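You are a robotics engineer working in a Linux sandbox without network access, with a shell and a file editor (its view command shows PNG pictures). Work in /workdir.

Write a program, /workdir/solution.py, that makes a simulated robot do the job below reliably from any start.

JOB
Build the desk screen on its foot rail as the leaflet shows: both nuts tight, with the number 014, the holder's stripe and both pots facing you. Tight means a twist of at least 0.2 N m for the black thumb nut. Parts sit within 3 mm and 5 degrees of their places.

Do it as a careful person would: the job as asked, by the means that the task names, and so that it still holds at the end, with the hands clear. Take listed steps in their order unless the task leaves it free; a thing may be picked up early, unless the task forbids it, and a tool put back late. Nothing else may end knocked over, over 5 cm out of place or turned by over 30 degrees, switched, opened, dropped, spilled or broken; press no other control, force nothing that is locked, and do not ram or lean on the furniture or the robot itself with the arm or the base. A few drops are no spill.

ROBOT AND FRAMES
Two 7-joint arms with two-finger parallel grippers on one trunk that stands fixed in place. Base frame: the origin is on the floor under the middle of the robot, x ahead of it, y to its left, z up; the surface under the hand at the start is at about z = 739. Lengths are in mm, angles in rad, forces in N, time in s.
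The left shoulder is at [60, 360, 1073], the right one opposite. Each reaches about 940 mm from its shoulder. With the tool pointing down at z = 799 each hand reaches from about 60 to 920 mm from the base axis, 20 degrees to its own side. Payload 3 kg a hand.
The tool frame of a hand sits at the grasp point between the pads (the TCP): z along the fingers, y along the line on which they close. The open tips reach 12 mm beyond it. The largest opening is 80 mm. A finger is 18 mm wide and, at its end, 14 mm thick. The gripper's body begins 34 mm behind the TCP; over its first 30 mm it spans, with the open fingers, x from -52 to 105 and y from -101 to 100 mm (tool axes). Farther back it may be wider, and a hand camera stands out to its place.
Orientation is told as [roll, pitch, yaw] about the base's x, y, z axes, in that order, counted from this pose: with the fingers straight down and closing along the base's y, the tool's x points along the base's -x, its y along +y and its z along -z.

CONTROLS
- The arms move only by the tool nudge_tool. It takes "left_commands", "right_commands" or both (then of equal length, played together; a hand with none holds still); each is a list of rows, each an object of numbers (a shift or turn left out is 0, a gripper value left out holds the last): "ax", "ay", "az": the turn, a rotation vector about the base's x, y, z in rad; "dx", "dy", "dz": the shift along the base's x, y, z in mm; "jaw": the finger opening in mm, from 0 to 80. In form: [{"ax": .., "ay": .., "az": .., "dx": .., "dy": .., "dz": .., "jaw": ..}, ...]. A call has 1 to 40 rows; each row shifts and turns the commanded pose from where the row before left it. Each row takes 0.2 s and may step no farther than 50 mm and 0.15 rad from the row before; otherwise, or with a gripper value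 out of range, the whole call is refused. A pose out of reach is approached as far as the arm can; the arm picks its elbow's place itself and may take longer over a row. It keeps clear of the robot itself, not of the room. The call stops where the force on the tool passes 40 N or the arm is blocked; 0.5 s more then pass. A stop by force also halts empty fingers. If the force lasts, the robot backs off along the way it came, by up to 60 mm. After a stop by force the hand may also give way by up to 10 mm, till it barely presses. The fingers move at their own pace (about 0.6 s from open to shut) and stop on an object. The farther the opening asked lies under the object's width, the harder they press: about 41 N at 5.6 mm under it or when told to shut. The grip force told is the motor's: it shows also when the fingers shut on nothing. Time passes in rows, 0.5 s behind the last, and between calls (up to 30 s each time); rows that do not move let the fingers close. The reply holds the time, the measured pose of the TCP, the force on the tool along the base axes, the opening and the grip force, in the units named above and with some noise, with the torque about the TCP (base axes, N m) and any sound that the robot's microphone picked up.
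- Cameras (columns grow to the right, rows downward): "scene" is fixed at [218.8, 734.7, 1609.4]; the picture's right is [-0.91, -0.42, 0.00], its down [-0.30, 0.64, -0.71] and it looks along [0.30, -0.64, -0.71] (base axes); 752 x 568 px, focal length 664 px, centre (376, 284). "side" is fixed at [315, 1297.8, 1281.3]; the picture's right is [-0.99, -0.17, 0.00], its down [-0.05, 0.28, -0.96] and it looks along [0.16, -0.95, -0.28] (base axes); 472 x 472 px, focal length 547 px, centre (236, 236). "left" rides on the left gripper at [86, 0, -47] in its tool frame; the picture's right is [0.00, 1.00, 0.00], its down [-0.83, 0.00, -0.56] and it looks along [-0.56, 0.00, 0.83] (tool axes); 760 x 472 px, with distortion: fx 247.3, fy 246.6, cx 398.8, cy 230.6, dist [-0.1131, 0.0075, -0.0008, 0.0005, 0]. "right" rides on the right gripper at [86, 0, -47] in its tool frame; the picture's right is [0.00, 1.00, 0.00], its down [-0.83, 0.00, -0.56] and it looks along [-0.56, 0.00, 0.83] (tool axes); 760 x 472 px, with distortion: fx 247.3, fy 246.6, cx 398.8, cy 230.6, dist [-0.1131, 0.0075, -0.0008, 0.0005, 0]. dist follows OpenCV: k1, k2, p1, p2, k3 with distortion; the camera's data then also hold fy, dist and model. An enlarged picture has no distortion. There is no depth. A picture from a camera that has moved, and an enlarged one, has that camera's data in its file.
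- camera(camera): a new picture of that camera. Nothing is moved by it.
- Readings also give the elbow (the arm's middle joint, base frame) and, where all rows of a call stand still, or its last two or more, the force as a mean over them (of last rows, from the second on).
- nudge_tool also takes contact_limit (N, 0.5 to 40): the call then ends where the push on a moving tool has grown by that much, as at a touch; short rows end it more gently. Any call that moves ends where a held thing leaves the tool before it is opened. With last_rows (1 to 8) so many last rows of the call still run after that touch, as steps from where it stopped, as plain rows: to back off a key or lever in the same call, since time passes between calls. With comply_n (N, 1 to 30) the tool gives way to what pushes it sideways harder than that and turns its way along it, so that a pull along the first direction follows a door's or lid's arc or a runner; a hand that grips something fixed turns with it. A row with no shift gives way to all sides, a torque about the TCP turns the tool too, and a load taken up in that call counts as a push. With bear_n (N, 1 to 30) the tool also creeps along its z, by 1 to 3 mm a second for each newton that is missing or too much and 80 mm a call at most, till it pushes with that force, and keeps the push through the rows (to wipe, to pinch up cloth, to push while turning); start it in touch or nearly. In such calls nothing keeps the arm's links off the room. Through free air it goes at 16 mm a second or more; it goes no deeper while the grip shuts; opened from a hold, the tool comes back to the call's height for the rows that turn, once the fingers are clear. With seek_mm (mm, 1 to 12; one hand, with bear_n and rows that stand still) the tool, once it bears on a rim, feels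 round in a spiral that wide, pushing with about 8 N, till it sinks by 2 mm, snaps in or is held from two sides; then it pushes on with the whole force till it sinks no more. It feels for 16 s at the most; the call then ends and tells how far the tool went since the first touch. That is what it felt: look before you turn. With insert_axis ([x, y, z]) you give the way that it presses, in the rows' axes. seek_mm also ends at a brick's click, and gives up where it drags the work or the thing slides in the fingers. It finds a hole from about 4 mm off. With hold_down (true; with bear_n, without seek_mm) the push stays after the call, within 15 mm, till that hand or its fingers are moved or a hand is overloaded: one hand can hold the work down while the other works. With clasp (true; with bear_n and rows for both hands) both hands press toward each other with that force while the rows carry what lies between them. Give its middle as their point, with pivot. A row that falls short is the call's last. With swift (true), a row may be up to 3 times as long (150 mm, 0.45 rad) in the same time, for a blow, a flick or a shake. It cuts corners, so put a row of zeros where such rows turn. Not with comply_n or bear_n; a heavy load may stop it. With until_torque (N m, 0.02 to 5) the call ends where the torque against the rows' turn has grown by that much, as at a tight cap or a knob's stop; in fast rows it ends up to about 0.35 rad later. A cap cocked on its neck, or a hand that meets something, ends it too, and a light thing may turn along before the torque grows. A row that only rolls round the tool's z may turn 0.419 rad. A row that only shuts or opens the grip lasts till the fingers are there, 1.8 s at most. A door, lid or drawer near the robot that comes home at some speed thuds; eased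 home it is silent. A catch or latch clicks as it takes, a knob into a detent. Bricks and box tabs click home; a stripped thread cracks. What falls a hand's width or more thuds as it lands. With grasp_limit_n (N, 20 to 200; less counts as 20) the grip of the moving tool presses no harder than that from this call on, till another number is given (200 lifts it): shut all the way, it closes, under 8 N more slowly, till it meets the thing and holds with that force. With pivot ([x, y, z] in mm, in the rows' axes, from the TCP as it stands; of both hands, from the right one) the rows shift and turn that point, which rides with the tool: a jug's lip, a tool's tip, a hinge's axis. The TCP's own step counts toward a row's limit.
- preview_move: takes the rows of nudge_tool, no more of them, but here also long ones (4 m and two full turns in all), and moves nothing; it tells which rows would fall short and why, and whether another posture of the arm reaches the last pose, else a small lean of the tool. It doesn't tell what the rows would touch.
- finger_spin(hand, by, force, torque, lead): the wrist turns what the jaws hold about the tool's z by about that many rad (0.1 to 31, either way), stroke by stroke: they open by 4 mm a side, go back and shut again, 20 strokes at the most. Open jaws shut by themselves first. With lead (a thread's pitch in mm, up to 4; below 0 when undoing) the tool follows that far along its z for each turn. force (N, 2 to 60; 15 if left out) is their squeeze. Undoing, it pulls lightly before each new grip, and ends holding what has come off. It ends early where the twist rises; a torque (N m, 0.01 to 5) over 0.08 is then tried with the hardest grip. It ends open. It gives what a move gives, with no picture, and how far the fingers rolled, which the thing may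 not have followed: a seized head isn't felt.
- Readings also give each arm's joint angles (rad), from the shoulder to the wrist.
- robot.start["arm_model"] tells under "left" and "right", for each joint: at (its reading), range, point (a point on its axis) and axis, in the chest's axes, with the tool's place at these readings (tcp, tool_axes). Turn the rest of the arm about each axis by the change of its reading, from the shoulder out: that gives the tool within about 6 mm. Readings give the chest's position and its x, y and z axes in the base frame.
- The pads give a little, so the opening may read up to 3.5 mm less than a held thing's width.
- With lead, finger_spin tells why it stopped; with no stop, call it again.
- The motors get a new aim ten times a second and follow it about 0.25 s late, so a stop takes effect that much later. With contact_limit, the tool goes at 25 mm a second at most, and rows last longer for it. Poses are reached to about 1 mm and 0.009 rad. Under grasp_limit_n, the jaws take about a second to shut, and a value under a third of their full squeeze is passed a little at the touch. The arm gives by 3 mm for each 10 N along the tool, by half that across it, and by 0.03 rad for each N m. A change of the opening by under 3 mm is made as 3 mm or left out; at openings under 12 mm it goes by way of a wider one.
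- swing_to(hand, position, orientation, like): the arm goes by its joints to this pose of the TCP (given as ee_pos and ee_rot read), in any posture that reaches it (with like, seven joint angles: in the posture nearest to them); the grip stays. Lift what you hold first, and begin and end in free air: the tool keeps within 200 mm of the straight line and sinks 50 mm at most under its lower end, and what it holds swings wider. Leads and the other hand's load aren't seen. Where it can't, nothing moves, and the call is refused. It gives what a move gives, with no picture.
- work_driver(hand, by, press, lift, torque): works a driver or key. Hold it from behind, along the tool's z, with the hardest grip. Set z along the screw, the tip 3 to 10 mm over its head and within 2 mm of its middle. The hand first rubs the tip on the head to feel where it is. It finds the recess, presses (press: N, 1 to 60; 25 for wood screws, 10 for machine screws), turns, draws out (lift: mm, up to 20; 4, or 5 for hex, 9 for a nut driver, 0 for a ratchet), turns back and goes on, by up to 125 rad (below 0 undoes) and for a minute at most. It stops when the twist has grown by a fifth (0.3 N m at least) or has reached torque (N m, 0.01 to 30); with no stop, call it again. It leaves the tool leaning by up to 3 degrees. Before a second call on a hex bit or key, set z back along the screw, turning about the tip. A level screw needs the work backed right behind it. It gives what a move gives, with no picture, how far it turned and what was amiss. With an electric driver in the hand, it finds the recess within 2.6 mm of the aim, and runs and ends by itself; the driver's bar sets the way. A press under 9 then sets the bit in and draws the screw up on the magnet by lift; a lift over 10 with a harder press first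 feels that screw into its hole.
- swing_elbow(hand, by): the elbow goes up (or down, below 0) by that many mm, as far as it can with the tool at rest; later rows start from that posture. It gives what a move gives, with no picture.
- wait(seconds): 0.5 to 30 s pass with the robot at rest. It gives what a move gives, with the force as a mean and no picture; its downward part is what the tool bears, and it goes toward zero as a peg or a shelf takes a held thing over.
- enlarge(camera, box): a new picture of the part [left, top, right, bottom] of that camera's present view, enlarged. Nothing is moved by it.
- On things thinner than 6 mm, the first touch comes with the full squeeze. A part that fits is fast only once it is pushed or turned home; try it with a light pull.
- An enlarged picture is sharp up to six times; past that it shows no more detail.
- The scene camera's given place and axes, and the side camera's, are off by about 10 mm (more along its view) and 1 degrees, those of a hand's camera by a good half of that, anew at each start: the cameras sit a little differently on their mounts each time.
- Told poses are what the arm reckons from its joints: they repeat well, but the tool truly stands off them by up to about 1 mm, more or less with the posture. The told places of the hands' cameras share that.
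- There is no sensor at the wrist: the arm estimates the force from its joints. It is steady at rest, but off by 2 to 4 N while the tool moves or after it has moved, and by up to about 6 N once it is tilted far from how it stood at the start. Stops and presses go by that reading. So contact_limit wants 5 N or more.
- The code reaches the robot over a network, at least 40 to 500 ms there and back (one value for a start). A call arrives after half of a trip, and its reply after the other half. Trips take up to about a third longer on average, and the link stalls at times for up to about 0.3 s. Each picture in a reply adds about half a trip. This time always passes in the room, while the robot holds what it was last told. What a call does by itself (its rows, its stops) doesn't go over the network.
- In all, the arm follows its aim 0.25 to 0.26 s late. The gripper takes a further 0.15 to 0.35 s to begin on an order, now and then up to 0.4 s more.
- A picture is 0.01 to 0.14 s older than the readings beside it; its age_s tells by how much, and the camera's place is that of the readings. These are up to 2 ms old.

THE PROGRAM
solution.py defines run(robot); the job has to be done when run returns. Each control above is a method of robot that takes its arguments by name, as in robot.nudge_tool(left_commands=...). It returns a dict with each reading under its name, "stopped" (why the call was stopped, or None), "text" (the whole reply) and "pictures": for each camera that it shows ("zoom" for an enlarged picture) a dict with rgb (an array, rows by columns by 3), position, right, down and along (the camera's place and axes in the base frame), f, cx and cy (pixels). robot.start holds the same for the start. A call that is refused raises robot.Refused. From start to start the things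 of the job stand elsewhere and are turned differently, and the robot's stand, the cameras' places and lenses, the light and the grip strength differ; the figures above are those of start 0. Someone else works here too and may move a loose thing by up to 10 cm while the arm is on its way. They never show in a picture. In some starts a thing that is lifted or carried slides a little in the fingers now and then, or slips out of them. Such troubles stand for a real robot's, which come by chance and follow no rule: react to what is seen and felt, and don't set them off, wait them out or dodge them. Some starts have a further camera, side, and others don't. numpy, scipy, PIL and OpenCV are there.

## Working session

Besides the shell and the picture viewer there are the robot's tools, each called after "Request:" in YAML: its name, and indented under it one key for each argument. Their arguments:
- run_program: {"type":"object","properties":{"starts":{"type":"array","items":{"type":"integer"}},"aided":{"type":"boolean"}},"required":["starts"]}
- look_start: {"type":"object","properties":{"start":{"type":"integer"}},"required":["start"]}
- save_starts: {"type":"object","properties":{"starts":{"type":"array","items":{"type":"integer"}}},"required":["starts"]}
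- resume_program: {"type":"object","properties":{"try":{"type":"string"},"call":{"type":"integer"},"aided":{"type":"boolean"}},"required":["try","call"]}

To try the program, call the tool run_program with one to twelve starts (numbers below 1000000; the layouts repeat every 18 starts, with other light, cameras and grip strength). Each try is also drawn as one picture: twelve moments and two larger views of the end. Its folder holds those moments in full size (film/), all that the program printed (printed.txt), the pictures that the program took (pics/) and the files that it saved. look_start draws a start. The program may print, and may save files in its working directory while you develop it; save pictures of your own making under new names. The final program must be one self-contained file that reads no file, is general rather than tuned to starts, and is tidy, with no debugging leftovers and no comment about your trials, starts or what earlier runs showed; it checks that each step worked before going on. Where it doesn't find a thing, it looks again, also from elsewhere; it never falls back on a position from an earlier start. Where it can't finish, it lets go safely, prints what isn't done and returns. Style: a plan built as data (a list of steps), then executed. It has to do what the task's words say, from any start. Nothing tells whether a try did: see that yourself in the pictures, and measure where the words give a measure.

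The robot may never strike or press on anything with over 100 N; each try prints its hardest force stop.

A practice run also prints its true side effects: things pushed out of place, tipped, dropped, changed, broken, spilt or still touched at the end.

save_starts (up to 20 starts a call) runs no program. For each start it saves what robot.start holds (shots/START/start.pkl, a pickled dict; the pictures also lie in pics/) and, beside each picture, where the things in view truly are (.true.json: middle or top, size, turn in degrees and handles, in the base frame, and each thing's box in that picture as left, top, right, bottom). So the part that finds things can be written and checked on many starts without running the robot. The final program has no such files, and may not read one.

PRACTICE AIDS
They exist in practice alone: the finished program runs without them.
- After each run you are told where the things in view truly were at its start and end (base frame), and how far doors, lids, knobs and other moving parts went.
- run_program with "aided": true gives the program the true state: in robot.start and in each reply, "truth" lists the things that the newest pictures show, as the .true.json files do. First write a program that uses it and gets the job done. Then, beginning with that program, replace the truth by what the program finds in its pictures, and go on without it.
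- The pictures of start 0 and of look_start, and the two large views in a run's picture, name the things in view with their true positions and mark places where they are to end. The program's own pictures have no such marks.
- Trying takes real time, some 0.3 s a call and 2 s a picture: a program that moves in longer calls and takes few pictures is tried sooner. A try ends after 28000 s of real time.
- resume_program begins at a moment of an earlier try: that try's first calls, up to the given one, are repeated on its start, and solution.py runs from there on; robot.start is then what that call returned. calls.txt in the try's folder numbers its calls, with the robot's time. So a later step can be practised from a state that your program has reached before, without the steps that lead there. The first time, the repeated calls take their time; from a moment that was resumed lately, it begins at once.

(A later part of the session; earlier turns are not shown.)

```bash
cd /workdir; cat dev/src/37_find*; cat dev/src/35_survey*
```

```text
# ---------------------------------------------------------------- telling how the parts lie

class Finder:
    """Searches a survey for the poses of known shapes."""

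    def __init__(self, survey):
        self.survey, self.random = survey, np.random.default_rng(0)

    def _seeds_by_colour(self, kind, shape):
        seeds, rests = [], RESTS.get(kind, FACES)
        turns = np.array([resting(shape, up, yaw, (0, 0), self.survey.table)
                          for up in (Z, Z, *rests) for yaw in np.arange(0, 2 * np.pi, 0.13)])
        for points in self.survey.clumps(int(shape.faces[0, 6])):
            count = int(min(len(points), 1500) ** 0.5 * (4 if kind == "nut" else 15 if kind in STANDS else 40))
            poses = turns[self.random.integers(len(turns), size=count)]
            places = self.random.choice(points, count)
            places[:count // 3] += 0.8 * (points.mean(0) - places[:count // 3])
            poses[:, :2, 3] += places[:, :2]
            poses[::3, 2, 3] += self.random.uniform(0, 0 if kind in STANDS else 10, len(poses[::3]))
            poses[1::3, 2, 3] += shape.levels[-1] * (poses[1::3, 2, 2] > 0.8)
            seeds += list(poses)
        return seeds

    def _seeds_by_lines(self, kind, shape):
        seeds, half = [], shape.boxes.half[0]
        axes = np.roll(np.eye(3), -half.argmax() - 1, 0)
        for ends in np.concatenate(self.survey.lines[kind != "post":2]):
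            way = unit(ends[1] - ends[0])
            upright = abs(way[2]) > 0.99
            ways = [Z] if upright else [k * unit(way * (1, 1, abs(way[2]) > 0.04)) for k in SIDES]
            rolls = np.arange(0, np.pi, 0.26) if upright else np.arange(4) * np.pi / 2
            for way, roll in itertools.product(ways, rolls):
                R = frame(way, X if upright else Z) @ turn(roll * Z) @ axes
                if (RESTS[kind] @ R[2]).max() > 0.95:
                    seeds += [pose(ends[np.argmax(signs[2] * ends @ way)] - R @ (shape.middle + signs @ axes * half), R)
                              for signs in itertools.product(SIDES, repeat=3)]
        seeds = np.reshape(seeds, (-1, 4, 4))
        height = transformed(seeds, shape.boxes[:1].corners()[0])[..., 2].min(1) - self.survey.table
        lowered = seeds.copy()
        lowered[:, 2, 3] -= height
        return [*lowered[np.abs(height) < 8], *seeds[(height > 4) & (height < 40)]]

    def _seeds_near(self, shape, T):
        """Poses that share some edges with the given one: slid along or across it, or turned on the spot."""
        half = shape.boxes.half[0]
        slides = [share * min(2 * half[k], 70) * T[:3, k] for k in range(3) if abs(T[2, k]) < 0.5
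                  for share in np.linspace(-1, 1, 41)]
        spun = [twisted(T, apply(T, shape.middle), yaw * Z) for yaw in np.arange(4) * np.pi / 2]
        spun += [on_table(shape, S, self.survey.table, 40) for S in spun]
        return [shifted(S, slide) for S in spun if S is not None for slide in slides]

    def _seeds_by_silhouette(self, shape, middle, fans, climbers=40):
        """A few poses round the point, tilted in any way, in which the shape's body covers the most of its colour."""
        half = shape.boxes.half[0]
        places, turns = np.tile(middle, (climbers, 1)), Rotation.random(climbers, self.random).as_matrix()
        for step in np.geomspace(10, 1, 24):
            noise = self.random.normal(size=(8 * climbers, 6)) * step * (self.random.random((8 * climbers, 6)) < 0.5)
            noise[::8] = 0
            places = np.repeat(places, 8, 0) + noise[:, :3]
            jolts = Rotation.from_rotvec(1.5 * noise[:, 3:] / np.sqrt(half @ half - half ** 2)).as_matrix()
            turns = np.repeat(turns, 8, 0) @ jolts
            bodies, scores = Boxes(places, turns, np.tile(half, (len(places), 1))), 0
            for eye, ends, gains in fans:
                enter, leave = bodies.crossing(eye, ends)
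                scores += (gains @ (enter < np.minimum(leave, 1))).reshape(-1, 8)
            kept = 8 * np.arange(climbers) + scores.argmax(1)
            places, turns = places[kept], turns[kept]
        return [pose(places[k], turns[k]) @ pose(-shape.middle) for k in np.argsort(-scores.max(1))[:5]]

    def _climb(self, shape, seeds, keep=6, stretch=0.0):
        """The likeliest few poses, each at the top of its own rise in likeness."""
        poses = np.reshape(seeds, (-1, 4, 4))
        if not len(poses):
            return []
        batches = np.array_split(poses, len(poses) // 500 + 1)
        scores = np.concatenate([self.survey.likeness(shape, batch) for batch in batches])
        reach = np.linalg.norm(shape.boxes.half[0])
        for count, step in ((48, 5.0), (24, 3.5), (16, 2.5), (10, 1.5), (keep, 1.0)):
            parents = []
            for T in poses[np.argsort(-scores)[:12 * count]]:
                if len(parents) < count and all(np.abs(T - other)[:3, :3].max() > 0.4 or
                                                np.abs(T - other)[:3, 3].max() > 1.5 * step for other in parents):
                    parents.append(T)
            poses = np.repeat(parents, 24, 0)
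            noise = self.random.normal(size=(len(poses), 7)) * step * (self.random.random((len(poses), 7)) < 0.6)
            noise[::24] = 0
            flat = [abs(lowest(shape, T) - self.survey.table) < 0.01 and not stretch for T in parents]
            noise[np.repeat(flat, 24), 2:5] = 0
            middles = transformed(poses, shape.middle[None])[:, 0] + noise[:, :3] * (1, 1, 0.3)
            radius = np.linalg.norm(poses[:, :2, :3] * shape.boxes.half[0], axis=(1, 2))
            turns = Rotation.from_rotvec(np.c_[noise[:, 3:5] * 0.15 / reach, noise[:, 5] / radius]).as_matrix()
            poses[:, :3, :3] = turns @ poses[:, :3, :3] * (1 + stretch * noise[:, 6] / reach)[:, None, None]
            poses[:, :3, 3] = middles - poses[:, :3, :3] @ shape.middle
            scores = self.survey.likeness(shape, poses).reshape(-1, 24)
            poses, scores = poses[24 * np.arange(len(scores)) + scores.argmax(1)], scores.max(1)
        return poses[scores >= 0.8 * scores.max()]

    def judge(self, shape, T, others, reach=4.0):
        """The pose fitted to the survey. Its support also counts the colours and how usual it is to lie like that."""
        views, table, fits = self.survey.views, self.survey.table, []
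        if on_table(shape, T, table, 0.1) is None:
            leeway = leeway_about(T, Z, 6, 2, 0.2, max(0.03, 2.5 / shape.boxes.half.max()))
            fits.append(fit_pose(shape, T, views, reach, leeway, others).scaled(0.88))
            T = fits[0].pose
        T = levelled(shape, T, 7 if shape.boxes.half.max() > 80 else 3.2)
        for level in [] if T is None else shape.levels[:1 + (T[2, 2] > 0.8)]:
            S = on_table(shape, T, table + level, 5 + shape.levels[-1])
            if S is not None:
                fits.append(fit_pose(shape, S, views, reach, leeway_about(S, Z, 6, 0.001, 0.2, 1e-6), others))
        return max((self._credited(shape, fit, others) for fit in fits), key=lambda fit: fit.merit)

    def _credited(self, shape, fit, others):
        usual = (1 if fit.pose[2, 2] > 0.8 else 0.8) * (lowest(shape, fit.pose) > self.survey.table - 4)
        return fit.scaled(usual * self.survey.colour_match(shape, fit.pose, others))

    def find(self, part, known, earlier):
        """The best fit for the part beside the known ones. The earlier poses are tried too."""
        kind, shape = part.kind, part.shape
        taken = Boxes.join(part.opaque for part in known if part.kind not in STANDS or kind in STANDS)
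        seeds = self._seeds_by_lines(kind, shape) if kind in LONG else self._seeds_by_colour(kind, shape)
        seeds += [shifted(twin.pose, k * gap * twin.pose[:3, 1]) for twin in known if twin.kind == kind == "panel"
                  for gap in range(30, 100, 3) for k in SIDES]
        best, tried = Fit(None), []
        for _ in range(2):
            for T in [*earlier, *self._climb(shape, seeds)]:
                if all(max(np.array(apart(T, other)) / (2.5, 0.08)) > 1 for other in tried):
                    tried.append(T)
                    fit = self.judge(shape, T, taken)
                    free = kind in STANDS or shape.opaque[:1].at(fit.pose).gaps(taken).min() > -4
                    if free and fit.merit > best.merit:
                        best = fit
            seeds = self._seeds_near(shape, best.pose) if best.merit else []
        return best

    @staticmethod
    def _turned(part, first):
        """The first pose and those quarter turns of the part that look much like it."""
        shape, seeds = part.shape, []
        half, rests = shape.boxes.half[0], np.array(RESTS.get(part.kind, FACES))
        for R in sorted(Rotation.create_group("O").as_matrix(), key=lambda R: -np.trace(R)):
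            T = first @ pose(shape.middle, R) @ pose(-shape.middle)
            usual = np.abs(np.abs(R) @ half - half).max() < 9 and (rests @ T[2, :3]).max() > 0.7
            new = all(apart(like, seed)[1] > 0.1 for like in like_poses(part.kind, T) for seed in seeds)
            if not seeds or usual and new:
                seeds.append(T)
        return seeds

    def _weigh(self, shape, fit, others, fans):
        """The fit, also judged by each view alone, which may be a little off, and by the silhouettes."""
        fits = [fit_pose(shape, fit.pose, [view], 3.5, (2, 2, 2, 0.01, 0.01, 0.01), others)
                for view in self.survey.views]
        alone = Fit(fit.pose, np.mean([f.support for f in fits]), fit.samples, sum(f.evidence for f in fits))
        alone = self._credited(shape, alone, others)
        alone.evidence += fit.evidence
        for eye, ends, gains in fans:
            covered = shape.opaque[0].at(fit.pose).hide(eye, ends)
            alone.evidence *= ((gains[covered] > 0).sum() + 5) / (np.abs(gains[covered]).sum() + 5)
        return alone

    def study(self, part, first, others, twins):
        """The best fit among the poses of the part that could have been mistaken for the first, away from its twins."""
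        def judged(T, reach):
            fit = self.judge(shape, T, others, reach)
            return fit.scaled(all(np.linalg.norm(apply(fit.pose, shape.middle) - twin.middle) > 26 for twin in twins))

        def turned(T):
            return [judged(S, 5.0) for S in self._turned(part, T)]

        def ranked(fits):
            return sorted(fits, key=lambda fit: -fit.evidence)

        shape, half, middle = part.shape, part.shape.boxes.half[0], apply(first, part.shape.middle)
        colour = shape.faces[0, 6]
        if colour == BLUE:  # a blue face that mirrors wood looks black
            self.survey.open = [labels != BLACK for labels in self.survey.labels]
        fans = [] if part.kind in LONG else self.survey.fans(middle, np.linalg.norm(half) + 15, colour, others)
        pool = turned(first)
        for axis, most in enumerate(np.minimum(half / 4 + 8, 50)):
            T = ranked(pool)[0].pose
            pool += [judged(shifted(T, k * slide * T[:3, axis]), 4.0) for slide in np.arange(7, most, 7) for k in SIDES]
        pool += turned(ranked(pool)[0].pose)
        if fans and ranked(pool)[0].merit < 0.55:
            pool += [fit for T in self._seeds_by_silhouette(shape, middle, fans) for fit in turned(T)]
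        usual, *rivals = (self._weigh(shape, fit, others, fans) for fit in pool[:1] + ranked(pool[1:])[:12])
        best = max(usual, *rivals, key=lambda fit: fit.evidence * (1.06 if fit is usual and fans else 1))
        if part.kind == "nut" and abs(best.pose[2, 2]) < 0.95:
            best.pose = pose(best.pose[:3, 3], frame(best.pose[:3, 2], Z))
        return best

    def find_foot_rail(self):
        """The foot rail's pose, the kit's size and the merit, from black clumps that could be its spigots."""
        tops = [points[points[:, 2] > points[:, 2].max() - 20].mean(0) for points in self.survey.clumps(BLACK)
                if len(points) < 4000]
        seeds = []
        for a, b in itertools.permutations(tops, 2):
            size = np.linalg.norm((b - a)[:2]) / (2 * SPIGOT_X)
            if 0.86 < size < 1.14 and b[1] < a[1]:
                R = size * frame(Z, np.cross(Z, b - a))
                seeds += [pose((*(a + b)[:2] / 2, self.survey.table + rise), R) for rise in range(-18, 19, 3)]
        best = None, 1.0, 0.0
        for T in self._climb(shape_of("foot rail", 1.0), seeds, keep=3, stretch=1.0):
            size = np.linalg.norm(T[:3, 0])
            shape, T = shape_of("foot rail", size), pose(T[:3, 3], frame(Z, T[:3, 1]))
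            fit = fit_pose(shape, T, self.survey.views, 4.0, (6, 6, 6, 1e-4, 1e-4, 0.1))
            best = max(best, (fit.pose, size, fit.support * self.survey.colour_match(shape, fit.pose, Boxes())),
                       key=lambda item: item[2])
        return best

    def find_leaflets(self):
        """Boxes round the sloping boards that many lines lie in."""
        lines, boards = self.survey.lines[2], []
        for _ in range(2):
            best = np.zeros(len(lines), bool), None
            for a, b in lines:
                slope = unit(b - a) * np.sign(b[2] - a[2])
                if slope[0] > 0.25:
                    board = pose(a - slope * (a[2] - self.survey.table) / slope[2], frame(slope, -Z))
                    local = apply(inverse(board), lines)
                    square = np.abs(unit(local[:, 1] - local[:, 0]))[:, 2] > 0.998
                    inside = (np.abs(local[..., 1]) < 5).all(1) & (np.abs(local[..., 0]) < 460).all(1) & square
                    best = max(best, (inside, board), key=lambda item: item[0].sum())
            inside, board = best
            if inside.sum() >= 5 and np.ptp(lines[inside] @ board[:3, 0]) > 150:
                across = apply(inverse(board), lines[inside])[..., 0]
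                spare = max(0, 450 - np.ptp(across)) * np.array([board[1, 3] > 0, board[1, 3] <= 0]) + 10
                corners = (across.min() - spare[0], -2, 0), (across.max() + spare[1], 30, 335)
                boards.append(Boxes.spanning(corners).at(board))
                lines = lines[~boards[-1].grown(60).contain(lines.mean(1))[:, 0]]
        return Boxes.join(boards)
# ---------------------------------------------------------------- finding things on the table

AREA = np.array([(200.0, -720.0), (1060.0, 720.0)])  # the corners of what the hands can reach
CELL = 3.0
CELLS = ((AREA[1] - AREA[0]) / CELL).astype(int)


def thinned(rows, most):
    return rows[np.linspace(0, len(rows) - 1, min(most, len(rows))).astype(int)]


def cells_of(points):
    """The numbers of the table's cells under the points, as a pair of index arrays."""
    return tuple(np.moveaxis(np.clip((points[..., :2] - AREA[0]) / CELL, 0, CELLS - 1).round().astype(np.int32), -1, 0))


def footprint(boxes):
    """Which cells lie under the boxes."""
    under = np.zeros(CELLS, np.uint8)
    for corners in boxes.corners():
        cv2.fillConvexPoly(under, cv2.convexHull(np.column_stack(cells_of(corners)[::-1])), 1)
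    return under > 0


class Survey:
    """Views of the table from many places, with the colour and the edges that each shows."""

    BINS = 8

    def __init__(self, views, table, greys=None):
        """greys: the table top's log colour for each hand's camera, where the views show too little of it."""
        self.views, self.table = views, table
        own = [self._grey(view) if greys is None else greys[view.hand] for view in views]
        self.greys = greys or [np.median([grey for grey, view in zip(own, views) if view.hand == k], 0) for k in (0, 1)]
        self.tones = [np.log(view.smooth + 4) - grey for view, grey in zip(views, own)]
        self.labels = [self._labels(tones, round(55 * view.f / (view.eye[2] - table)))
                       for view, tones in zip(views, self.tones)]
        self.open = [np.ones(labels.shape, bool) for labels in self.labels]
        self.clouds = {}

    def cover(self, boxes, colours=COLOURS):
        """Takes the pixels that show a known thing of those colours out of further searches."""
        for view, labels, still_open in zip(self.views, self.labels, self.open):
            shade = np.zeros(labels.shape, np.uint8)
            for pixels in view.project(boxes.grown(2).corners())[0]:
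                cv2.fillConvexPoly(shade, cv2.convexHull(np.clip(pixels, -5000, 5000).round().astype(np.int32)), 1)
            still_open &= (shade == 0) | ((labels > WOOD) & ~np.isin(labels, colours))
        self.clouds = {}
        vars(self).pop("lines", None)

    def _grey(self, view):
        grid = np.mgrid[450:800:10, -500:400:10, self.table:self.table + 1].reshape(3, -1).T
        pixels, depth = view.project(grid)
        u, v = pixels[view.shows(pixels, depth)].astype(int).T
        return np.log(np.median(view.smooth[v, u] if len(u) > 50 else view.smooth.reshape(-1, 3), axis=0) + 4)

    @staticmethod
    def _labels(tones, span):
        red, green, blue = np.moveaxis(tones, -1, 0)
        light = tones.max(-1)
        around = cv2.morphologyEx(np.minimum(light, 0.3), cv2.MORPH_CLOSE, np.ones((span, span), np.uint8))
        tests = [(red - green < -0.33) & (blue < green), red - green > 0.42,
                 (blue - green > 0.25) & (blue - red > 0.3) & (green < -0.3),
                 (light - around < -0.55) & (light < -0.55) & (blue - red > -0.3), blue - red < -0.2]
        return np.select(tests, [GREEN, ORANGE, BLUE, BLACK, WOOD], GREY).astype(np.uint8)

    @staticmethod
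    def _segments(view):
        grey = np.clip(70 * np.log(view.smooth[..., 2] + 12) - 150, 0, 255).astype(np.uint8)
        found = cv2.createLineSegmentDetector(quant=0.6).detect(grey)[0]
        return np.reshape([] if found is None else found, (-1, 2, 2))

    @cached_property
    def segments(self):
        return [self._segments(view) for view in self.views]

    @cached_property
    def ridges(self):
        return [self._ridges(view) for view in self.views]

    def _ridges(self, view):
        """For each of some directions, a blurred map of the edges that run that way."""
        du, dv = (cv2.Sobel(view.smooth, -1, *order, scale=0.175) for order in ((1, 0), (0, 1)))
        double = (dv * dv - du * du).sum(-1) - 2j * (du * dv).sum(-1)
        step = np.sqrt(np.abs(double)) / (view.smooth.mean(-1) + 25)
        strength = np.clip((step - cv2.blur(step, (7, 7)) * 0.8) / 0.05, 0, 1)
        angle = np.angle(double)
        maps = [strength * (np.cos(angle - 2 * np.pi * k / self.BINS) > 0.82) for k in range(self.BINS)]
        maps = [cv2.dilate((255 * m).astype(np.uint8), np.ones((3, 3), np.uint8)) for m in maps]
        return np.array([cv2.GaussianBlur(m, (0, 0), 1.1) for m in maps])

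    def _locate(self, k, points):
        """The points' pixel numbers in view k, which of them are open to its sight, and their rays' slopes."""
        view = self.views[k]
        R, (width, height) = view.camera[:3, :3].T, view.size
        local = R @ points.reshape(-1, 3).T - (R @ view.eye)[:, None]
        x, y, z = local.astype(np.float32).reshape(3, *points.shape[:-1])
        x, y = x / np.maximum(z, 1), y / np.maximum(z, 1)
        u, v = ((float(view.f) * slope + float(centre + 0.5)).astype(np.int32)
                for slope, centre in zip((x, y), view.centre))
        inside = (z > 20) & (u > 2) & (u < width - 2) & (v > 2) & (v < height - 2)
        index = (v * width + u) * inside
        return index, inside & self.open[k].take(index), x, y

    def _label_at(self, k, points):
        index, inside, _, _ = self._locate(k, points)
        return self.labels[k].take(index), inside

    def _ridge_at(self, k, points, along):
        """How plainly view k shows edges at the points that run that way, and which points it takes in."""
        index, inside, x, y = self._locate(k, points)
        local = self.views[k].camera[:3, :3].T @ along.reshape(-1, 3).T
        a, b, c = local.astype(np.float32).reshape(3, *along.shape[:-1])
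        way = np.rint(np.arctan2(b - c * y, a - c * x) * (self.BINS / np.pi)).astype(np.int32) % self.BINS
        return self.ridges[k].take(way * self.labels[k].size + index) * inside / np.float32(255), inside

    @cached_property
    def lines(self):
        """The upright, the level and the sloping edges in space (n, 2 ends, 3) that several views bear out."""
        ends = []
        for view, found, still_open in zip(self.views, self.segments, self.open):
            u, v = np.clip(found.mean(1), 0, view.size - 1).astype(int).T
            length = np.linalg.norm(found[:, 0] - found[:, 1], axis=1) * still_open[v, u]
            ends.append(view.rays(found[np.argsort(-length)[:min(160, (length > 30).sum())]]))
        lines, sources = [], []
        for (m, a, rays), (n, b, other) in itertools.combinations(zip(itertools.count(0, 160), self.views, ends), 2):
            planes = unit(np.cross(other[:, 0], other[:, 1]))
            depth = planes @ (b.eye - a.eye) / (rays @ planes.T + 1e-9)
            points = a.eye + depth.transpose(0, 2, 1)[..., None] * rays[:, None]
            good = ((points > (*AREA[0], self.table - 15)) & (points < (*AREA[1], self.table + 300))).all((2, 3))
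            i, j = np.nonzero(good & (np.abs(unit(np.cross(rays[:, 0], rays[:, 1])) @ planes.T) < 0.985))
            span = other[j, 1] - other[j, 0]
            share = ((unit(points[i, j] - b.eye) - other[j, :1]) * span[:, None]).sum(-1) / (span ** 2).sum(1)[:, None]
            overlap = np.ptp(np.clip(share, 0, 1), axis=1) > 0.4 * np.maximum(1, np.ptp(share, axis=1))
            lines.append(points[i, j][overlap])
            sources.append(np.c_[m + i, n + j][overlap])
        lines, sources = np.concatenate(lines), np.concatenate(sources)
        steep = np.abs(unit(lines[:, 1] - lines[:, 0])[:, 2])
        upright, level = steep > 0.99, (steep < 0.25) & (lines[..., 2].max(1) < self.table + 125)
        level &= np.linalg.norm(lines[:, 1] - lines[:, 0], axis=1) > 65
        lines[upright] = lines[upright].mean(1, keepdims=True) * (1, 1, 0) + np.outer((0, POST_TOP), Z) + self.table * Z
        return [self._borne_out(lines[which], sources[which], most)
                for which, most in ((upright, 40), (level, 300), (abs(steep - 0.85) < 0.1, 80))]

    def _borne_out(self, lines, sources, most):
        """The best of the lines, no two alike and only a few from each segment in a picture."""
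        span = lines[:, 1:] - lines[:, :1]
        points = lines[:, :1] + np.linspace(0.06, 0.94, 10)[:, None] * span
        ridges = [self._ridge_at(k, points, unit(span)) for k in range(len(self.views))]
        shown, inside = np.mean(ridges, -1).transpose(1, 0, 2)
        order = np.argsort(-(shown ** 2).sum(0) / (inside.sum(0) + 2) * np.linalg.norm(span[:, 0], axis=1) ** 0.3)
        lines, sources, kept, uses = lines[order], sources[order], [], np.zeros(160 * len(self.views))
        while len(lines) and len(kept) < most:
            kept.append(lines[0])
            length, way = np.linalg.norm(lines[0, 1] - lines[0, 0]), unit(lines[0, 1] - lines[0, 0])
            offset = lines - lines[0].mean(0)
            alike = (np.linalg.norm(np.cross(offset, way), axis=-1) < 6).all(1)
            alike &= np.abs(offset.mean(1) @ way) < length / 2
            uses[sources[alike]] += 1
            rest = ~alike & (uses[sources] < 3).all(1)
            lines, sources = lines[rest], sources[rest]
        return np.reshape(kept, (-1, 2, 3))

    def plan(self, images, height):
        """Each view's image as it falls on the level plane at that height over the table, in cells."""
        flat = []
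        for view, image in zip(self.views, images):
            lens = np.array([(view.f, 0, view.centre[0]), (0, view.f, view.centre[1]), (0, 0, 1)])
            cells = np.column_stack([CELL * Y, CELL * X, (*AREA[0], self.table + height) - view.eye])
            flat.append(cv2.warpPerspective(image, lens @ view.camera[:3, :3].T @ cells, CELLS[::-1],
                                            flags=cv2.INTER_NEAREST | cv2.WARP_INVERSE_MAP))
        return np.array(flat)

    def bare_table(self, movable):
        """Which cells show the bare table top, or lie under the movable boxes."""
        marks = [(((np.ptp(tones, axis=-1) < 0.17) & (tones.mean(-1) > -0.4)).astype(np.uint8) + 1) * shown
                 for tones, shown in zip(self.tones, self.open)]
        flat = self.plan(marks, 0)
        return ndimage.binary_closing(((flat == 2).sum(0) > (flat == 1).sum(0)) | footprint(movable.grown(8)))

    def cloud(self, colour):
        """The points over the table that have that colour in most views, and the number of each one's clump."""
        if colour not in self.clouds:
            marks = [((labels == colour).astype(np.uint8) + 1) * shown for labels, shown in zip(self.labels, self.open)]
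            heights, layers = np.arange(4, 80, CELL), []
            for height in heights:
                flat = self.plan(marks, height)
                layers.append((flat == 2).sum(0) >= 0.55 * (flat > 0).sum(0) + 0.8)
            clumps = ndimage.label(np.stack(layers, -1), np.ones((3, 3, 3)))[0]
            index = np.argwhere(clumps)
            self.clouds[colour] = index * CELL + (*AREA[0], self.table + heights[0]), clumps[tuple(index.T)]
        return self.clouds[colour]

    def clumps(self, colour):
        points, numbers = self.cloud(colour)
        return [points[numbers == k] for k in np.nonzero(np.bincount(numbers) > 8)[0]]

    def fans(self, middle, radius, colour, others):
        """For each view: its eye, the ends of rays round a point, and which show the colour (1) or another (-1)."""
        fans = []
        for view, labels, still_open in zip(self.views, self.labels, self.open):
            centre, depth = view.project(middle)
            pixels = centre + np.mgrid[-1:1:28j, -1:1:28j].reshape(2, -1).T * radius * view.f / depth
            pixels = pixels[view.shows(pixels, depth)].astype(int)
            rays = view.rays(pixels) * 2 * depth
            enter, leave = others.crossing(view.eye, view.eye + rays)
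            free = np.where((enter < leave) & (enter > 0), enter, 1).min(1, initial=1, keepdims=True)
            gains = np.where(ndimage.binary_fill_holes(labels == colour), 1.0, -1.0 * still_open)
            fans.append((view.eye, view.eye + free * rays, gains[pixels[:, 1], pixels[:, 0]]))
        return fans

    def likeness(self, shape, poses):
        """A quick score of many poses of a shape, by the edges and the colours that face the cameras."""
        edges, faces = shape.edges[shape.edges[:, 12] >= 0], thinned(shape.faces, 40)
        lengthwise = np.abs(edges[:, 3 + shape.boxes.half[0].argmax()]) > 0.9
        edges = np.concatenate([thinned(edges[lengthwise], 36), thinned(edges[~lengthwise], 30)])
        points, along = transformed(poses, edges[:, :3]), transformed(poses, edges[:, 3:6], False)
        spots, sums = transformed(poses, faces[:, :3]), np.zeros((4, len(poses)))
        for k, view in enumerate(self.views):
            eye = np.einsum("hi,hij->hj", view.eye - poses[:, :3, 3], poses[:, :3, :3])

            def facing(rows, first):
                return eye @ rows[:, first:first + 3].T > (rows[:, :3] * rows[:, first:first + 3]).sum(1)
            ridge, inside = self._ridge_at(k, points, along)
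            inside &= facing(edges, 6) | facing(edges, 9)
            label, shown = self._label_at(k, spots)
            weight = (shown & facing(faces, 3)) * faces[:, 7]
            sums += (ridge * inside).sum(1), inside.sum(1), ((label == faces[:, 6]) * weight).sum(1), weight.sum(1)
        return sums[0] / (sums[1] + 60) * sums[2] / (sums[3] + 10) * np.where(poses[:, 2, 2] > 0.8, 1, 0.88)

    def colour_match(self, shape, T, others):
        """The share of the shape's faces in sight that have their colour, as a mean over its colours."""
        points, normals = apply(T, shape.faces[:, :3]), shape.faces[:, 3:6] @ T[:3, :3].T
        colours, sums = shape.faces[:, 6].astype(int), np.zeros((2, len(COLOURS)))
        for k, view in enumerate(self.views):
            label, seen = self._label_at(k, points)
            slant = (unit(view.eye - points) * normals).sum(1)
            seen &= slant > 0.15
            seen[seen] = ~shape.hides(apply(inverse(T), view.eye), shape.faces[seen, :3])
            seen[seen] = ~others.hide(view.eye, points[seen])
            np.add.at(sums.T, colours, np.c_[label == colours, np.ones(len(label))] * (seen * slant)[:, None])
        weight = sums[1] / (sums[1] + 2)
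        return (sums[0] / (sums[1] + 1e-6)) @ weight / (weight.sum() + 1e-6)
```

```bash
cd /workdir; cat dev/src/70_skills*
```

```text
# ---------------------------------------------------------------- looking, carrying and fitting

SURVEY_HEIGHT = 1160.0
STATIONS = [((480, 60, 0), (480, -480, 0)), ((480, 270, 0), (480, -270, 0)), ((480, 480, 0), (480, -60, 0)),
            ((640, 500, -90), (620, -30, 90)), ((750, 330, -90), (750, -330, 90)), ((660, 260, -90), (660, -260, 90)),
            ((620, 30, -90), (640, -500, 90))]  # x, y and yaw of the left and the right hand
PECKS = [0.7 * k ** 0.5 * turn(2.4 * k * Z) @ X for k in range(14)]  # where a part is tried, round its seat
NUT_PITCH, NUT_TORQUE = 1.0, 0.3


class Trouble(Exception):
    """A move or a check has failed."""


class Builder:
    def __init__(self, robot):
        self.robot, self.hands = robot, [Hand(robot, name) for name in ("left", "right")]
        self.world, self.surveys = World(), 0
        self.planner = Planner(self.world, self.hands)
        self.pecks = {step: itertools.cycle(PECKS) for step in PLAN}
        self.slack = []  # the nuts that haven't come tight

    def other(self, hand):
        return self.hands[hand is self.hands[0]]

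    # ---- moving

    @staticmethod
    def check_hold(hand):
        part = hand.load
        if part and hand.width < 1.5:
            hand.load = part.pose = None
            raise Trouble(f"the {part.kind} has slipped out of the fingers")

    def check_move(self, hand):
        self.check_hold(hand)
        if hand.stopped:
            raise Trouble(f"the {hand.name} arm stopped: {hand.stopped}")

    def go(self, hand, *path, **options):
        """A move that should meet nothing."""
        hand.move(*path, **options)
        self.check_move(hand)

    def set_out(self, hand, goal, jaw):
        """Takes the hand out into free air. Gives the rest of a way to the goal from its posture there, or None."""
        if self.planner.cornered(hand):
            hand.move(hand.entry, stride=5, contact_limit=10)
        for _ in range(3):
            way = self.planner.way(hand, goal, jaw)
            if way is None:
                break
            (stage, joints), *rest = way
            if apart(hand.aim, stage)[0] > 1:
                self.go(hand, stage, stride=35)
            if np.abs(hand.joints - joints).max() < 0.4:
                return rest

    def follow(self, hand, stages, goal):
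        for stage, joints in stages:
            hand.swing(stage, joints)
            self.check_move(hand)
        self.go(hand, goal, goal, stride=35)

    def travel(self, hand, goal, jaw=None):
        """Goes to the goal round all that is known. False if there is no way."""
        start, jaw = hand.aim, None if hand.load else jaw or OPEN
        with self.planner.attempt(hand, goal):
            way = self.set_out(hand, goal, jaw)
            if way is None:
                return False
            if jaw and abs(jaw - hand.jaw) > 1:
                hand.set_jaw(jaw)
            hand.trail.append((start, [(hand.aim, hand.joints), *way], goal))
            self.follow(hand, way, goal)
        return True

    def reach(self, hand, goal, jaw=None):
        if not self.other(hand).load:
            self.park(self.other(hand))
        if not self.travel(hand, goal, jaw):
            raise Trouble(f"the {hand.name} hand finds no free way")
        hand.trail = []

    def park(self, hand):
        """Takes the hand out of the way, if need be back the way that it came."""
        while apart(hand.aim, hand.parking)[0] > 10 and not self.travel(hand, hand.parking):
            if not hand.trail or apart(hand.aim, hand.trail[-1][2])[0] > 5:
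                raise Trouble(f"the {hand.name} hand finds no way to stand clear")
            start, (*stages, (last, _)), _ = hand.trail.pop()
            self.go(hand, last, stride=35)
            self.follow(hand, stages[::-1], start)
        hand.trail = []

    def bring(self, hand, goal, **options):
        """Moves what the hand holds straight to the goal. False if it was stopped."""
        arrived = hand.move(goal @ inverse(hand.load.pose) @ hand.aim, **{"swing": 0.05, **options})
        self.check_hold(hand)
        return arrived

    # ---- looking

    def survey(self):
        """Looks the table over with both hands' cameras, each time from other places."""
        if self.world.foot:
            for hand in self.hands:
                self.park(hand)
        elif not self.surveys:
            move_together({hand: pose((*hand.pose[:2, 3], SURVEY_HEIGHT), DOWN) for hand in self.hands})
        views, shift = [], self.planner.random.uniform((-60, -50, -20), (20, 50, 20)) * (self.surveys > 0)
        for station in STATIONS:
            move_together({hand: pose(shift + (x, y, SURVEY_HEIGHT), pointing(np.radians(yaw)))
                           for hand, (x, y, yaw) in zip(self.hands, station)})
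            for hand in self.hands:
                hand.calibrate()
                views.append(hand.snap([185, 35, 615, 302]))
        move_together({hand: hand.parking for hand in self.hands})
        self.surveys += 1
        self.world.take_stock(views)
        for hand, view in zip(self.hands, views[-2:]):
            hand.mount = inverse(view.tool) @ view.camera

    def search(self):
        """Surveys the table till all parts are found, three times at the most."""
        for _ in range(3):
            self.survey()
            if sum(part.kind in KIT for part in self.world.known) == len(KIT):
                break

    def watch(self, hand, subject, count=2):
        """Close views of the subject from different sides."""
        views = []
        for _ in range(count):
            if any(self.travel(hand, tool) for tool in self.planner.viewpoints(hand, subject, views)[:3]):
                views.append(hand.look(subject.points))
                views[-1].screens = Boxes.join([views[-1].screens, self.other(hand).gripper])
        return views

    def align(self, views, seat, joint):
        """Shifts the views so that they show the seat where that is known to be."""
        leeway = (1.5, 1.5, 1.2, 0.003, 0.003, 0.7 / seat.shape.hull.half[0, 0])
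        for view in views:
            fit = fit_pose(seat.shape, seat.pose, [view], 3.5, leeway, self.world.screens(seat))
            view.shift((joint - apply(fit.pose @ inverse(seat.pose), joint)) * (fit.merit > 0.3))

    def align_on_stud(self, views, joint):
        """Shifts the views on, to the stud, which has some play in the top rail."""
        posts = [part for part in self.world.known if part.kind == "post"]
        post = min(posts, key=lambda part: np.linalg.norm(part.middle - joint))
        stud = shape_of("stud", self.world.size)
        for view in views:
            fit = fit_pose(stud, post.pose, [view], 2.5, (1.5, 1.5, 0.3, 1e-4, 1e-4, 1e-4))
            view.shift((post.pose - fit.pose)[:3, 3] * (fit.support > 0.3))

    def meetings(self, part, step):
        """The points where the part meets its seats, each with that seat."""
        seats = [other for other in self.world.known if other.fixed and other.kind == step.seat]
        return [(min(seats, key=lambda seat: np.linalg.norm(seat.middle - joint)), joint)
                for joint in apply(part.pose, self.world.size * np.array(step.joints))]

    def inspect(self, part, step=None):
        """Makes sure from near by where and how a part lies; with a step, how it sits on that step's seat."""
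        world = self.world
        tiles = [other for other in world.parts if other is not part and {part.kind, other.kind} <= set(TILES)]
        kin, twins = [part] + [tile for tile in tiles if not tile.fixed], [tile for tile in tiles if tile.fixed]
        for _ in range(len(kin) + 1):
            hand = min(self.hands, key=lambda hand: np.linalg.norm(hand.chain.shoulder - part.middle)
                       + 0.3 * np.linalg.norm(hand.pose[:3, 3] - part.middle))
            self.park(self.other(hand))
            screens = world.screens(part)
            views = self.watch(hand, Subject([part], part.middle, np.inf, screens))
            if not views:
                return
            if step:
                self.align(views, *self.meetings(part, step)[0])
            finder = Finder(Survey(views, world.table, world.greys))
            fits = {other: finder.study(other, part.pose, screens, twins) for other in kin}
            trust = 1.3 if step else 1.05
            seen = max(kin, key=lambda other: fits[other].evidence * (trust if other is part else 1))
            fit = fits[seen]
            if fit.merit < 0.3:
                break
            part.pose, seen.pose = seen.pose, fit.pose
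            if part.pose is None:
                break
            if seen is part:
                return
        part.pose = None
        raise Trouble(f"the {part.kind} isn't where it was")

    def glance(self, hand, below=0.0):
        """A view by that hand's own camera of the held part, and of what is up to that far below it."""
        edges = hand.load.shape.edges[:, :3]
        points = apply(hand.load.pose, edges[np.linalg.norm(apply(inverse(hand.grasp), edges)[:, :2], axis=1) < 70])
        return hand.look(np.concatenate([points, points - below * Z]), 15)

    def find_held(self, hand, views, expected):
        """Fits the held part, which can only have slid or turned between the pads."""
        part, best = hand.load, Fit(expected)

        def between_pads(T):
            pads, palm = apply(inverse(T) @ expected @ hand.grasp, np.outer((3, -38), Z))[:, None]
            return part.shape.boxes.grown(15).contain(pads).any() and not part.shape.boxes.contain(palm).any()
        for slide, swing in ((4, 0.05), (15, 0.2), (50, 0.4)):
            leeway = leeway_about(expected, hand.pose[:3, 1], slide, 2.4, swing, 0.006)
            fit = search_pose(part.shape, expected, views, leeway, self.world.screens(part), hand.grasp[:3, 3],
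                              between_pads)
            if fit.merit > 1.12 * best.merit:
                best = fit
            if best.merit > 0.55:
                break
        return best

    def sight(self, hand, step=None):
        """Finds with both hands' cameras how the held part stands to its seat. Gives how far off it was."""
        part, helper, views = hand.load, self.other(hand), []
        meetings = self.meetings(part, step) if step else [(part, part.middle)]
        meetings.sort(key=lambda item: hand.side * item[1][1])
        for count, (seat, joint) in zip((2, 1), meetings):
            others = [other.opaque for other in self.world.known if other not in (part, seat)]
            screens = Boxes.join([hand.boxes, *others])
            new = self.watch(helper, Subject([part, seat], joint, 85, screens), count)
            if len(meetings) == 1:
                new.append(self.glance(hand, 2 * HOVER))
            else:
                for view in new:
                    view.anchor = joint
            if step:
                self.align(new, seat, joint)
            if step and part.kind == "nut":
                self.align_on_stud(new, joint)
            views += new
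        fit = self.find_held(hand, views, part.pose)
        if fit.merit < 0.25:
            raise Trouble(f"the held {part.kind} can't be made out")
        corners = part.shape.hull.corners()[0]
        off = np.linalg.norm(apply(fit.pose, corners) - apply(part.pose, corners), axis=1).max()
        part.pose, hand.grasp = fit.pose, inverse(fit.pose) @ hand.pose
        return off

    def hangs_back(self, hand, step, before):
        """How far the held part's joints have been pushed up in the fingers since the glance before."""
        joints, heights = self.world.size * np.array(step.joints), []
        for view in (before, self.glance(hand)):
            fit = self.find_held(hand, [view], view.tool @ inverse(hand.grasp))
            heights.append(apply(fit.pose, joints)[:, 2] - apply(view.tool @ inverse(hand.grasp), joints)[:, 2])
        return (heights[1] - heights[0]).max()

    # ---- taking and leaving

    def opening(self, part, tool, width):
        """The widest opening up to 12 mm a side that keeps the fingers off the other things."""
        openings = np.minimum(width + np.array([24, 18, 13, 8]), OPEN)
        boxes = hands_at(np.array([tool] * len(openings)), openings, BACK)
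        gaps = boxes.gaps(self.world.obstacles([part])[1:], 4.0).reshape(len(openings), -1).min(1)
        return openings[np.argmax(gaps > gaps.max() - 0.5)]

    def take(self, hand, part, number):
        """Shuts the hand on the part, by the grip of that number."""
        grips = self.planner.grips(part)
        grip, width = grips.tools[number], grips.widths[number]
        self.reach(hand, part.pose @ grip @ pose(-BACK * Z), self.opening(part, part.pose @ grip, width))
        edges = part.shape.edges[:, :3]
        view = hand.look(apply(part.pose, edges[np.linalg.norm(edges - grip[:3, 3], axis=1) < 60]))
        leeway = leeway_about(part.pose, Z, 3, 0.5, 0.02, 0.003)
        fit = search_pose(part.shape, part.pose, [view], leeway, self.world.screens(part))
        if fit.support < 0.35:
            raise Trouble(f"the {part.kind} isn't under the hand")
        part.pose = fit.pose
        self.go(hand, part.pose @ grip @ pose(-(BACK - 8) * Z))
        self.go(hand, part.pose @ grip @ pose(-5 * Z), stride=5, contact_limit=10)
        flat = np.ptp(part.boxes.corners()[..., 2]) < 9  # then the fingertips feel for what it lies on
        if not hand.move(shifted(part.pose @ grip, -4 * flat * Z), stride=1.5, contact_limit=7):
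            self.go(hand, shifted(hand.aim, 0.6 * Z))
        hand.set_jaw(0, grasp_limit_n=30 if part.kind in POTS else 200)
        if not max(width - 5.8, 1.5) < hand.width < width + 2.5:
            raise Trouble(f"the fingers have missed the {part.kind}")
        miss = inverse(part.pose @ grip) @ hand.pose
        hand.load, hand.grip = part, number
        hand.grasp = grip @ pose(miss[:3, 3] * (1, 0, 1), turn(rotvec(miss[:3, :3]) * Y))

    def pick(self, carry):
        self.take(carry.hand, carry.part, carry.grip)
        self.go(carry.hand, *[shifted(carry.hand.aim, rise * Z) for rise in (2, 5, 9, 14, 20, 30, BACK)])

    def release(self, hand):
        """Opens the fingers and draws them back."""
        part, hand.load = hand.load, None
        hand.set_jaw(self.opening(part, hand.pose, hand.width))
        self.go(hand, hand.aim @ pose(-BACK * Z), stride=12)

    def set_down(self, carry):
        hand, part = carry.hand, carry.part
        self.reach(hand, shifted(carry.goal, BACK * Z) @ hand.grasp)
        if tippy(part.shape, carry.rest):
            self.sight(hand)
        if self.bring(hand, shifted(carry.goal, 8 * Z), stride=5, contact_limit=8):
            self.bring(hand, shifted(carry.goal, -4 * Z), stride=1.5, contact_limit=6)
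        self.release(hand)
        part.pose = carry.rest

    def hand_over(self, carry):
        self.reach(carry.hand, carry.goal @ carry.hand.grasp)
        self.sight(carry.hand)
        self.take(self.other(carry.hand), carry.part, carry.next_grip)
        self.release(carry.hand)

    def drag(self, part):
        """Draws a part that can't be gripped into the open, under the fingertips."""
        hand, tool, shift = self.planner.drag(part)
        if hand is None:
            raise Trouble(f"there is no way to move the {part.kind}")
        with self.planner.attempt(hand, tool):
            self.reach(hand, shifted(tool, BACK * Z), jaw=2)
            self.go(hand, shifted(tool, 8 * Z), stride=5, contact_limit=10)
            hand.move(shifted(tool, -6 * Z), stride=1.5, contact_limit=6)
            self.go(hand, shifted(hand.aim, -1.5 * Z), shifted(hand.aim, shift - 2 * Z), stride=5)
            self.go(hand, shifted(hand.aim, BACK * Z), stride=12)
        part.pose = shifted(part.pose, shift)
        self.search()

    def slide_in(self, hand, step, goal):
        """Lowers the held part into its seat by feel. False if it is held up."""
        part, depth = hand.load, step.depth * self.world.size

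        def height():
            return part.pose[2, 3] - goal[2, 3]
        before = self.glance(hand)
        for ahead, up, stride in ((step.ahead, 8, 5), (0, 5, 3), (0, -7, 2)):
            if not self.bring(hand, goal @ pose((0, -ahead, depth + up)), stride=stride, contact_limit=7):
                break
        if height() > depth - 2.5 or part.kind != "nut" and self.hangs_back(hand, step, before) > 3.5:
            return False
        if part.kind == "nut":
            return True
        if height() < 9 or self.bring(hand, shifted(goal, 6 * Z), stride=5, contact_limit=12):
            self.bring(hand, shifted(goal, -3 * Z), stride=2, contact_limit=10)
        if height() < -1.8 and part.kind in LONG:  # nothing bears it yet
            self.bring(hand, shifted(goal, -7 * Z), stride=2, contact_limit=10)
        return -5 < height() < 3

    def line_up(self, hand, step, over):
        """Brings the held part to its pose over the seat, till a new look agrees with that."""
        for _ in range(4):
            off = self.sight(hand, step)
            self.bring(hand, over, stride=8)
            self.check_move(hand)
            if off < 6:
                return self.park(self.other(hand))
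        raise Trouble(f"the {hand.load.kind} doesn't come in line with its seat")

    def seat(self, carry, step):
        hand, part = carry.hand, carry.part
        over = carry.goal @ pose((0, -step.ahead, step.depth * self.world.size + HOVER))
        self.reach(hand, over @ hand.grasp)
        for peck in itertools.islice(self.pecks[step], 7):
            self.line_up(hand, step, over)
            if self.slide_in(hand, step, carry.goal @ pose(peck)):
                break
            self.go(hand, shifted(hand.aim, (over[2, 3] - part.pose[2, 3]) * Z), stride=8)
            self.bring(hand, over, stride=8)
        else:
            raise Trouble(f"the {part.kind} doesn't go in")
        self.pecks[step] = itertools.cycle(PECKS)
        if part.kind == "nut":
            self.screw(hand, step, carry.goal)
        self.release(hand)
        part.pose, part.fixed = carry.goal, True
        if part.kind in MARKED or part.kind in POTS:
            self.confirm(part, step)

    def confirm(self, part, step):
        """Looks whether a part that merely rests in its seat is there, the right way round. If not, it is loose."""
        part.fixed = False
        self.inspect(part, step)
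        if self.planner.in_place(part, step):
            part.pose, part.fixed = self.planner.place_of(step), True

    def look_in_seat(self, step):
        """Looks up on the screen for a small part that isn't on the table."""
        missing = [part for part in self.world.parts if part.kind == step.kind and part.pose is None]
        if not missing or step.kind in LONG:
            raise Trouble(f"no {step.kind} is in sight")
        missing[0].pose = self.planner.place_of(step)
        self.inspect(missing[0], step)

    # ---- the nuts

    def nut_height(self, hand, nut, step, goal):
        """How far over its place the hand's camera sees the nut on its stud."""
        nut.pose = shifted(goal, 3 * Z)
        view = hand.look(apply(nut.pose, nut.shape.edges[:, :3]))
        self.align([view], *self.meetings(nut, step)[0])
        leeway = np.array([0.7, 0.7, 4, 0.01, 0.01, 0.01])
        fit = search_pose(nut.shape, nut.pose, [view], leeway, self.world.screens(nut))
        nut.pose = fit.pose if fit.support > 0.3 else None
        if nut.pose is None:
            raise Trouble("the nut has come off its stud")
        return fit.pose[2, 3] - goal[2, 3]

    def twist(self, hand):
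        """Turns what is between the fingers on with the hardest grip, till they slide round it."""
        self.go(hand, hand.aim @ pose(R=turn(-0.7 * Z)))
        hand.set_jaw(0, grasp_limit_n=200)
        hand.move(hand.aim @ pose(R=turn(0.7 * Z)), swing=0.04)

    def screw(self, hand, step, goal):
        """Runs the held nut down its stud, tightens it and makes sure that it withstands the torque."""
        nut, hand.load = hand.load, None
        home = np.r_[hand.pose[:2, 3], (goal @ self.planner.grips(nut).tools[hand.grip])[2, 3] + 1]
        hand.use("finger_spin", by=2.5, lead=NUT_PITCH, force=35)
        snug = False
        for _ in range(9):
            height = self.nut_height(hand, nut, step, goal)
            self.go(hand, pose(home + max(height, 0 if snug else 3.5) * Z, hand.aim[:3, :3]), stride=3)
            seated = snug and height < 3
            if seated:
                self.twist(hand)
            hand.use("finger_spin", by=31, lead=NUT_PITCH, torque=NUT_TORQUE, force=35)
            snug = bool(hand.stopped)
            if seated and snug:
                break
        else:
            self.slack.append(step.name)
        hand.load = nut

    # ---- the steps

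    def carry_out(self, carry, step):
        tool = self.planner.grips(carry.part).tools[carry.grip]
        if not carry.hand.load:
            with self.planner.attempt(carry.hand, carry.part.pose @ tool):
                self.pick(carry)
        with self.planner.attempt(carry.hand, carry.goal @ tool):
            if carry.seats:
                self.seat(carry, step)
            elif carry.next_grip is None:
                self.set_down(carry)
            else:
                self.hand_over(carry)

    def advance(self, part, step, aside=False, depth=0):
        """Takes the part one carry further, or else clears away what keeps it from that."""
        if not any(hand.load for hand in self.hands):
            if self.planner.in_place(part, step, 2.0) and not aside:
                self.confirm(part, step)
            else:
                self.inspect(part)
        if part.fixed:
            return
        carry = self.planner.route(part, step, aside)
        if carry:
            return self.carry_out(carry, step)
        if any(hand.load for hand in self.hands):
            raise Trouble(f"there is nowhere to put the {part.kind}")
        blocker = self.planner.blocker(part, step) if depth < 3 else None
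        if blocker is None:
            return self.drag(part)
        self.advance(blocker, LAST_STEP[blocker.kind], True, depth + 1)

    def next_move(self, step, tidy):
        """One move toward the end of the step. With tidy, it first moves away what the step would shut in."""
        world, planner = self.world, self.planner
        for hand in self.hands:
            if hand.load:
                own = hand.load.kind == step.kind
                return self.advance(hand.load, step if own else LAST_STEP[hand.load.kind], not own)
        if not any(part.kind == step.kind for part in world.loose):
            return self.look_in_seat(step)
        part = min((part for part in world.loose if part.kind == step.kind),
                   key=lambda part: min(50, (planner.rate_pick(part) + planner.rate_seat(part, step)).min())
                   + min(50, planner.rate_pick(part).min()))
        for other in world.loose:
            if tidy and other is not part and planner.shut_in(other, step):
                return self.advance(other, LAST_STEP[other.kind], True)
        self.advance(part, step)

    def part_of(self, step):
        """The part that the step has built in, if it is done."""
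        return next((part for part in self.world.known if part.fixed and self.planner.in_place(part, step)), None)

    def recover(self):
        """Frees the empty hands, and looks the table over if both are empty."""
        for hand in self.hands:
            if not hand.load and hand.jaw == 0:
                self.release(hand)
        if not any(hand.load for hand in self.hands):
            self.search()

    def perform(self, step):
        """Works at the step till it is done. False if it gives up."""
        troubles, upset = 0, False
        for _ in range(30):
            if self.part_of(step) or troubles > 8:
                break
            try:
                if upset:
                    self.recover()
                upset = False
                self.next_move(step, tidy=troubles < 4)
            except (Trouble, self.robot.Refused) as trouble:
                print(f"{step.name}: {trouble}")
                troubles, upset = troubles + 1, True
        return self.part_of(step) is not None

    def review(self):
        """Looks the finished screen over for parts that later moves have knocked off. True if all is in place."""
        for step in PLAN:
            if step.kind in MARKED or step.kind in POTS:
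                with suppress(Trouble):
                    self.confirm(self.part_of(step), step)
                if not self.part_of(step):
                    return False
        return True

    def stand_clear(self):
        """Sets down what the hands still hold and takes them out of the way."""
        for hand in sorted(self.hands, key=lambda hand: hand.load is None):
            with suppress(Trouble, self.robot.Refused):
                if hand.load:
                    self.advance(hand.load, LAST_STEP[hand.load.kind], True)
            with suppress(Trouble, self.robot.Refused):
                if hand.load:
                    drop = lowest(hand.load.shape, hand.load.pose) - self.world.table + 3
                    hand.move(shifted(hand.aim, -drop * Z), stride=4, contact_limit=6)
                if hand.jaw == 0:
                    self.release(hand)
                self.park(hand)
```

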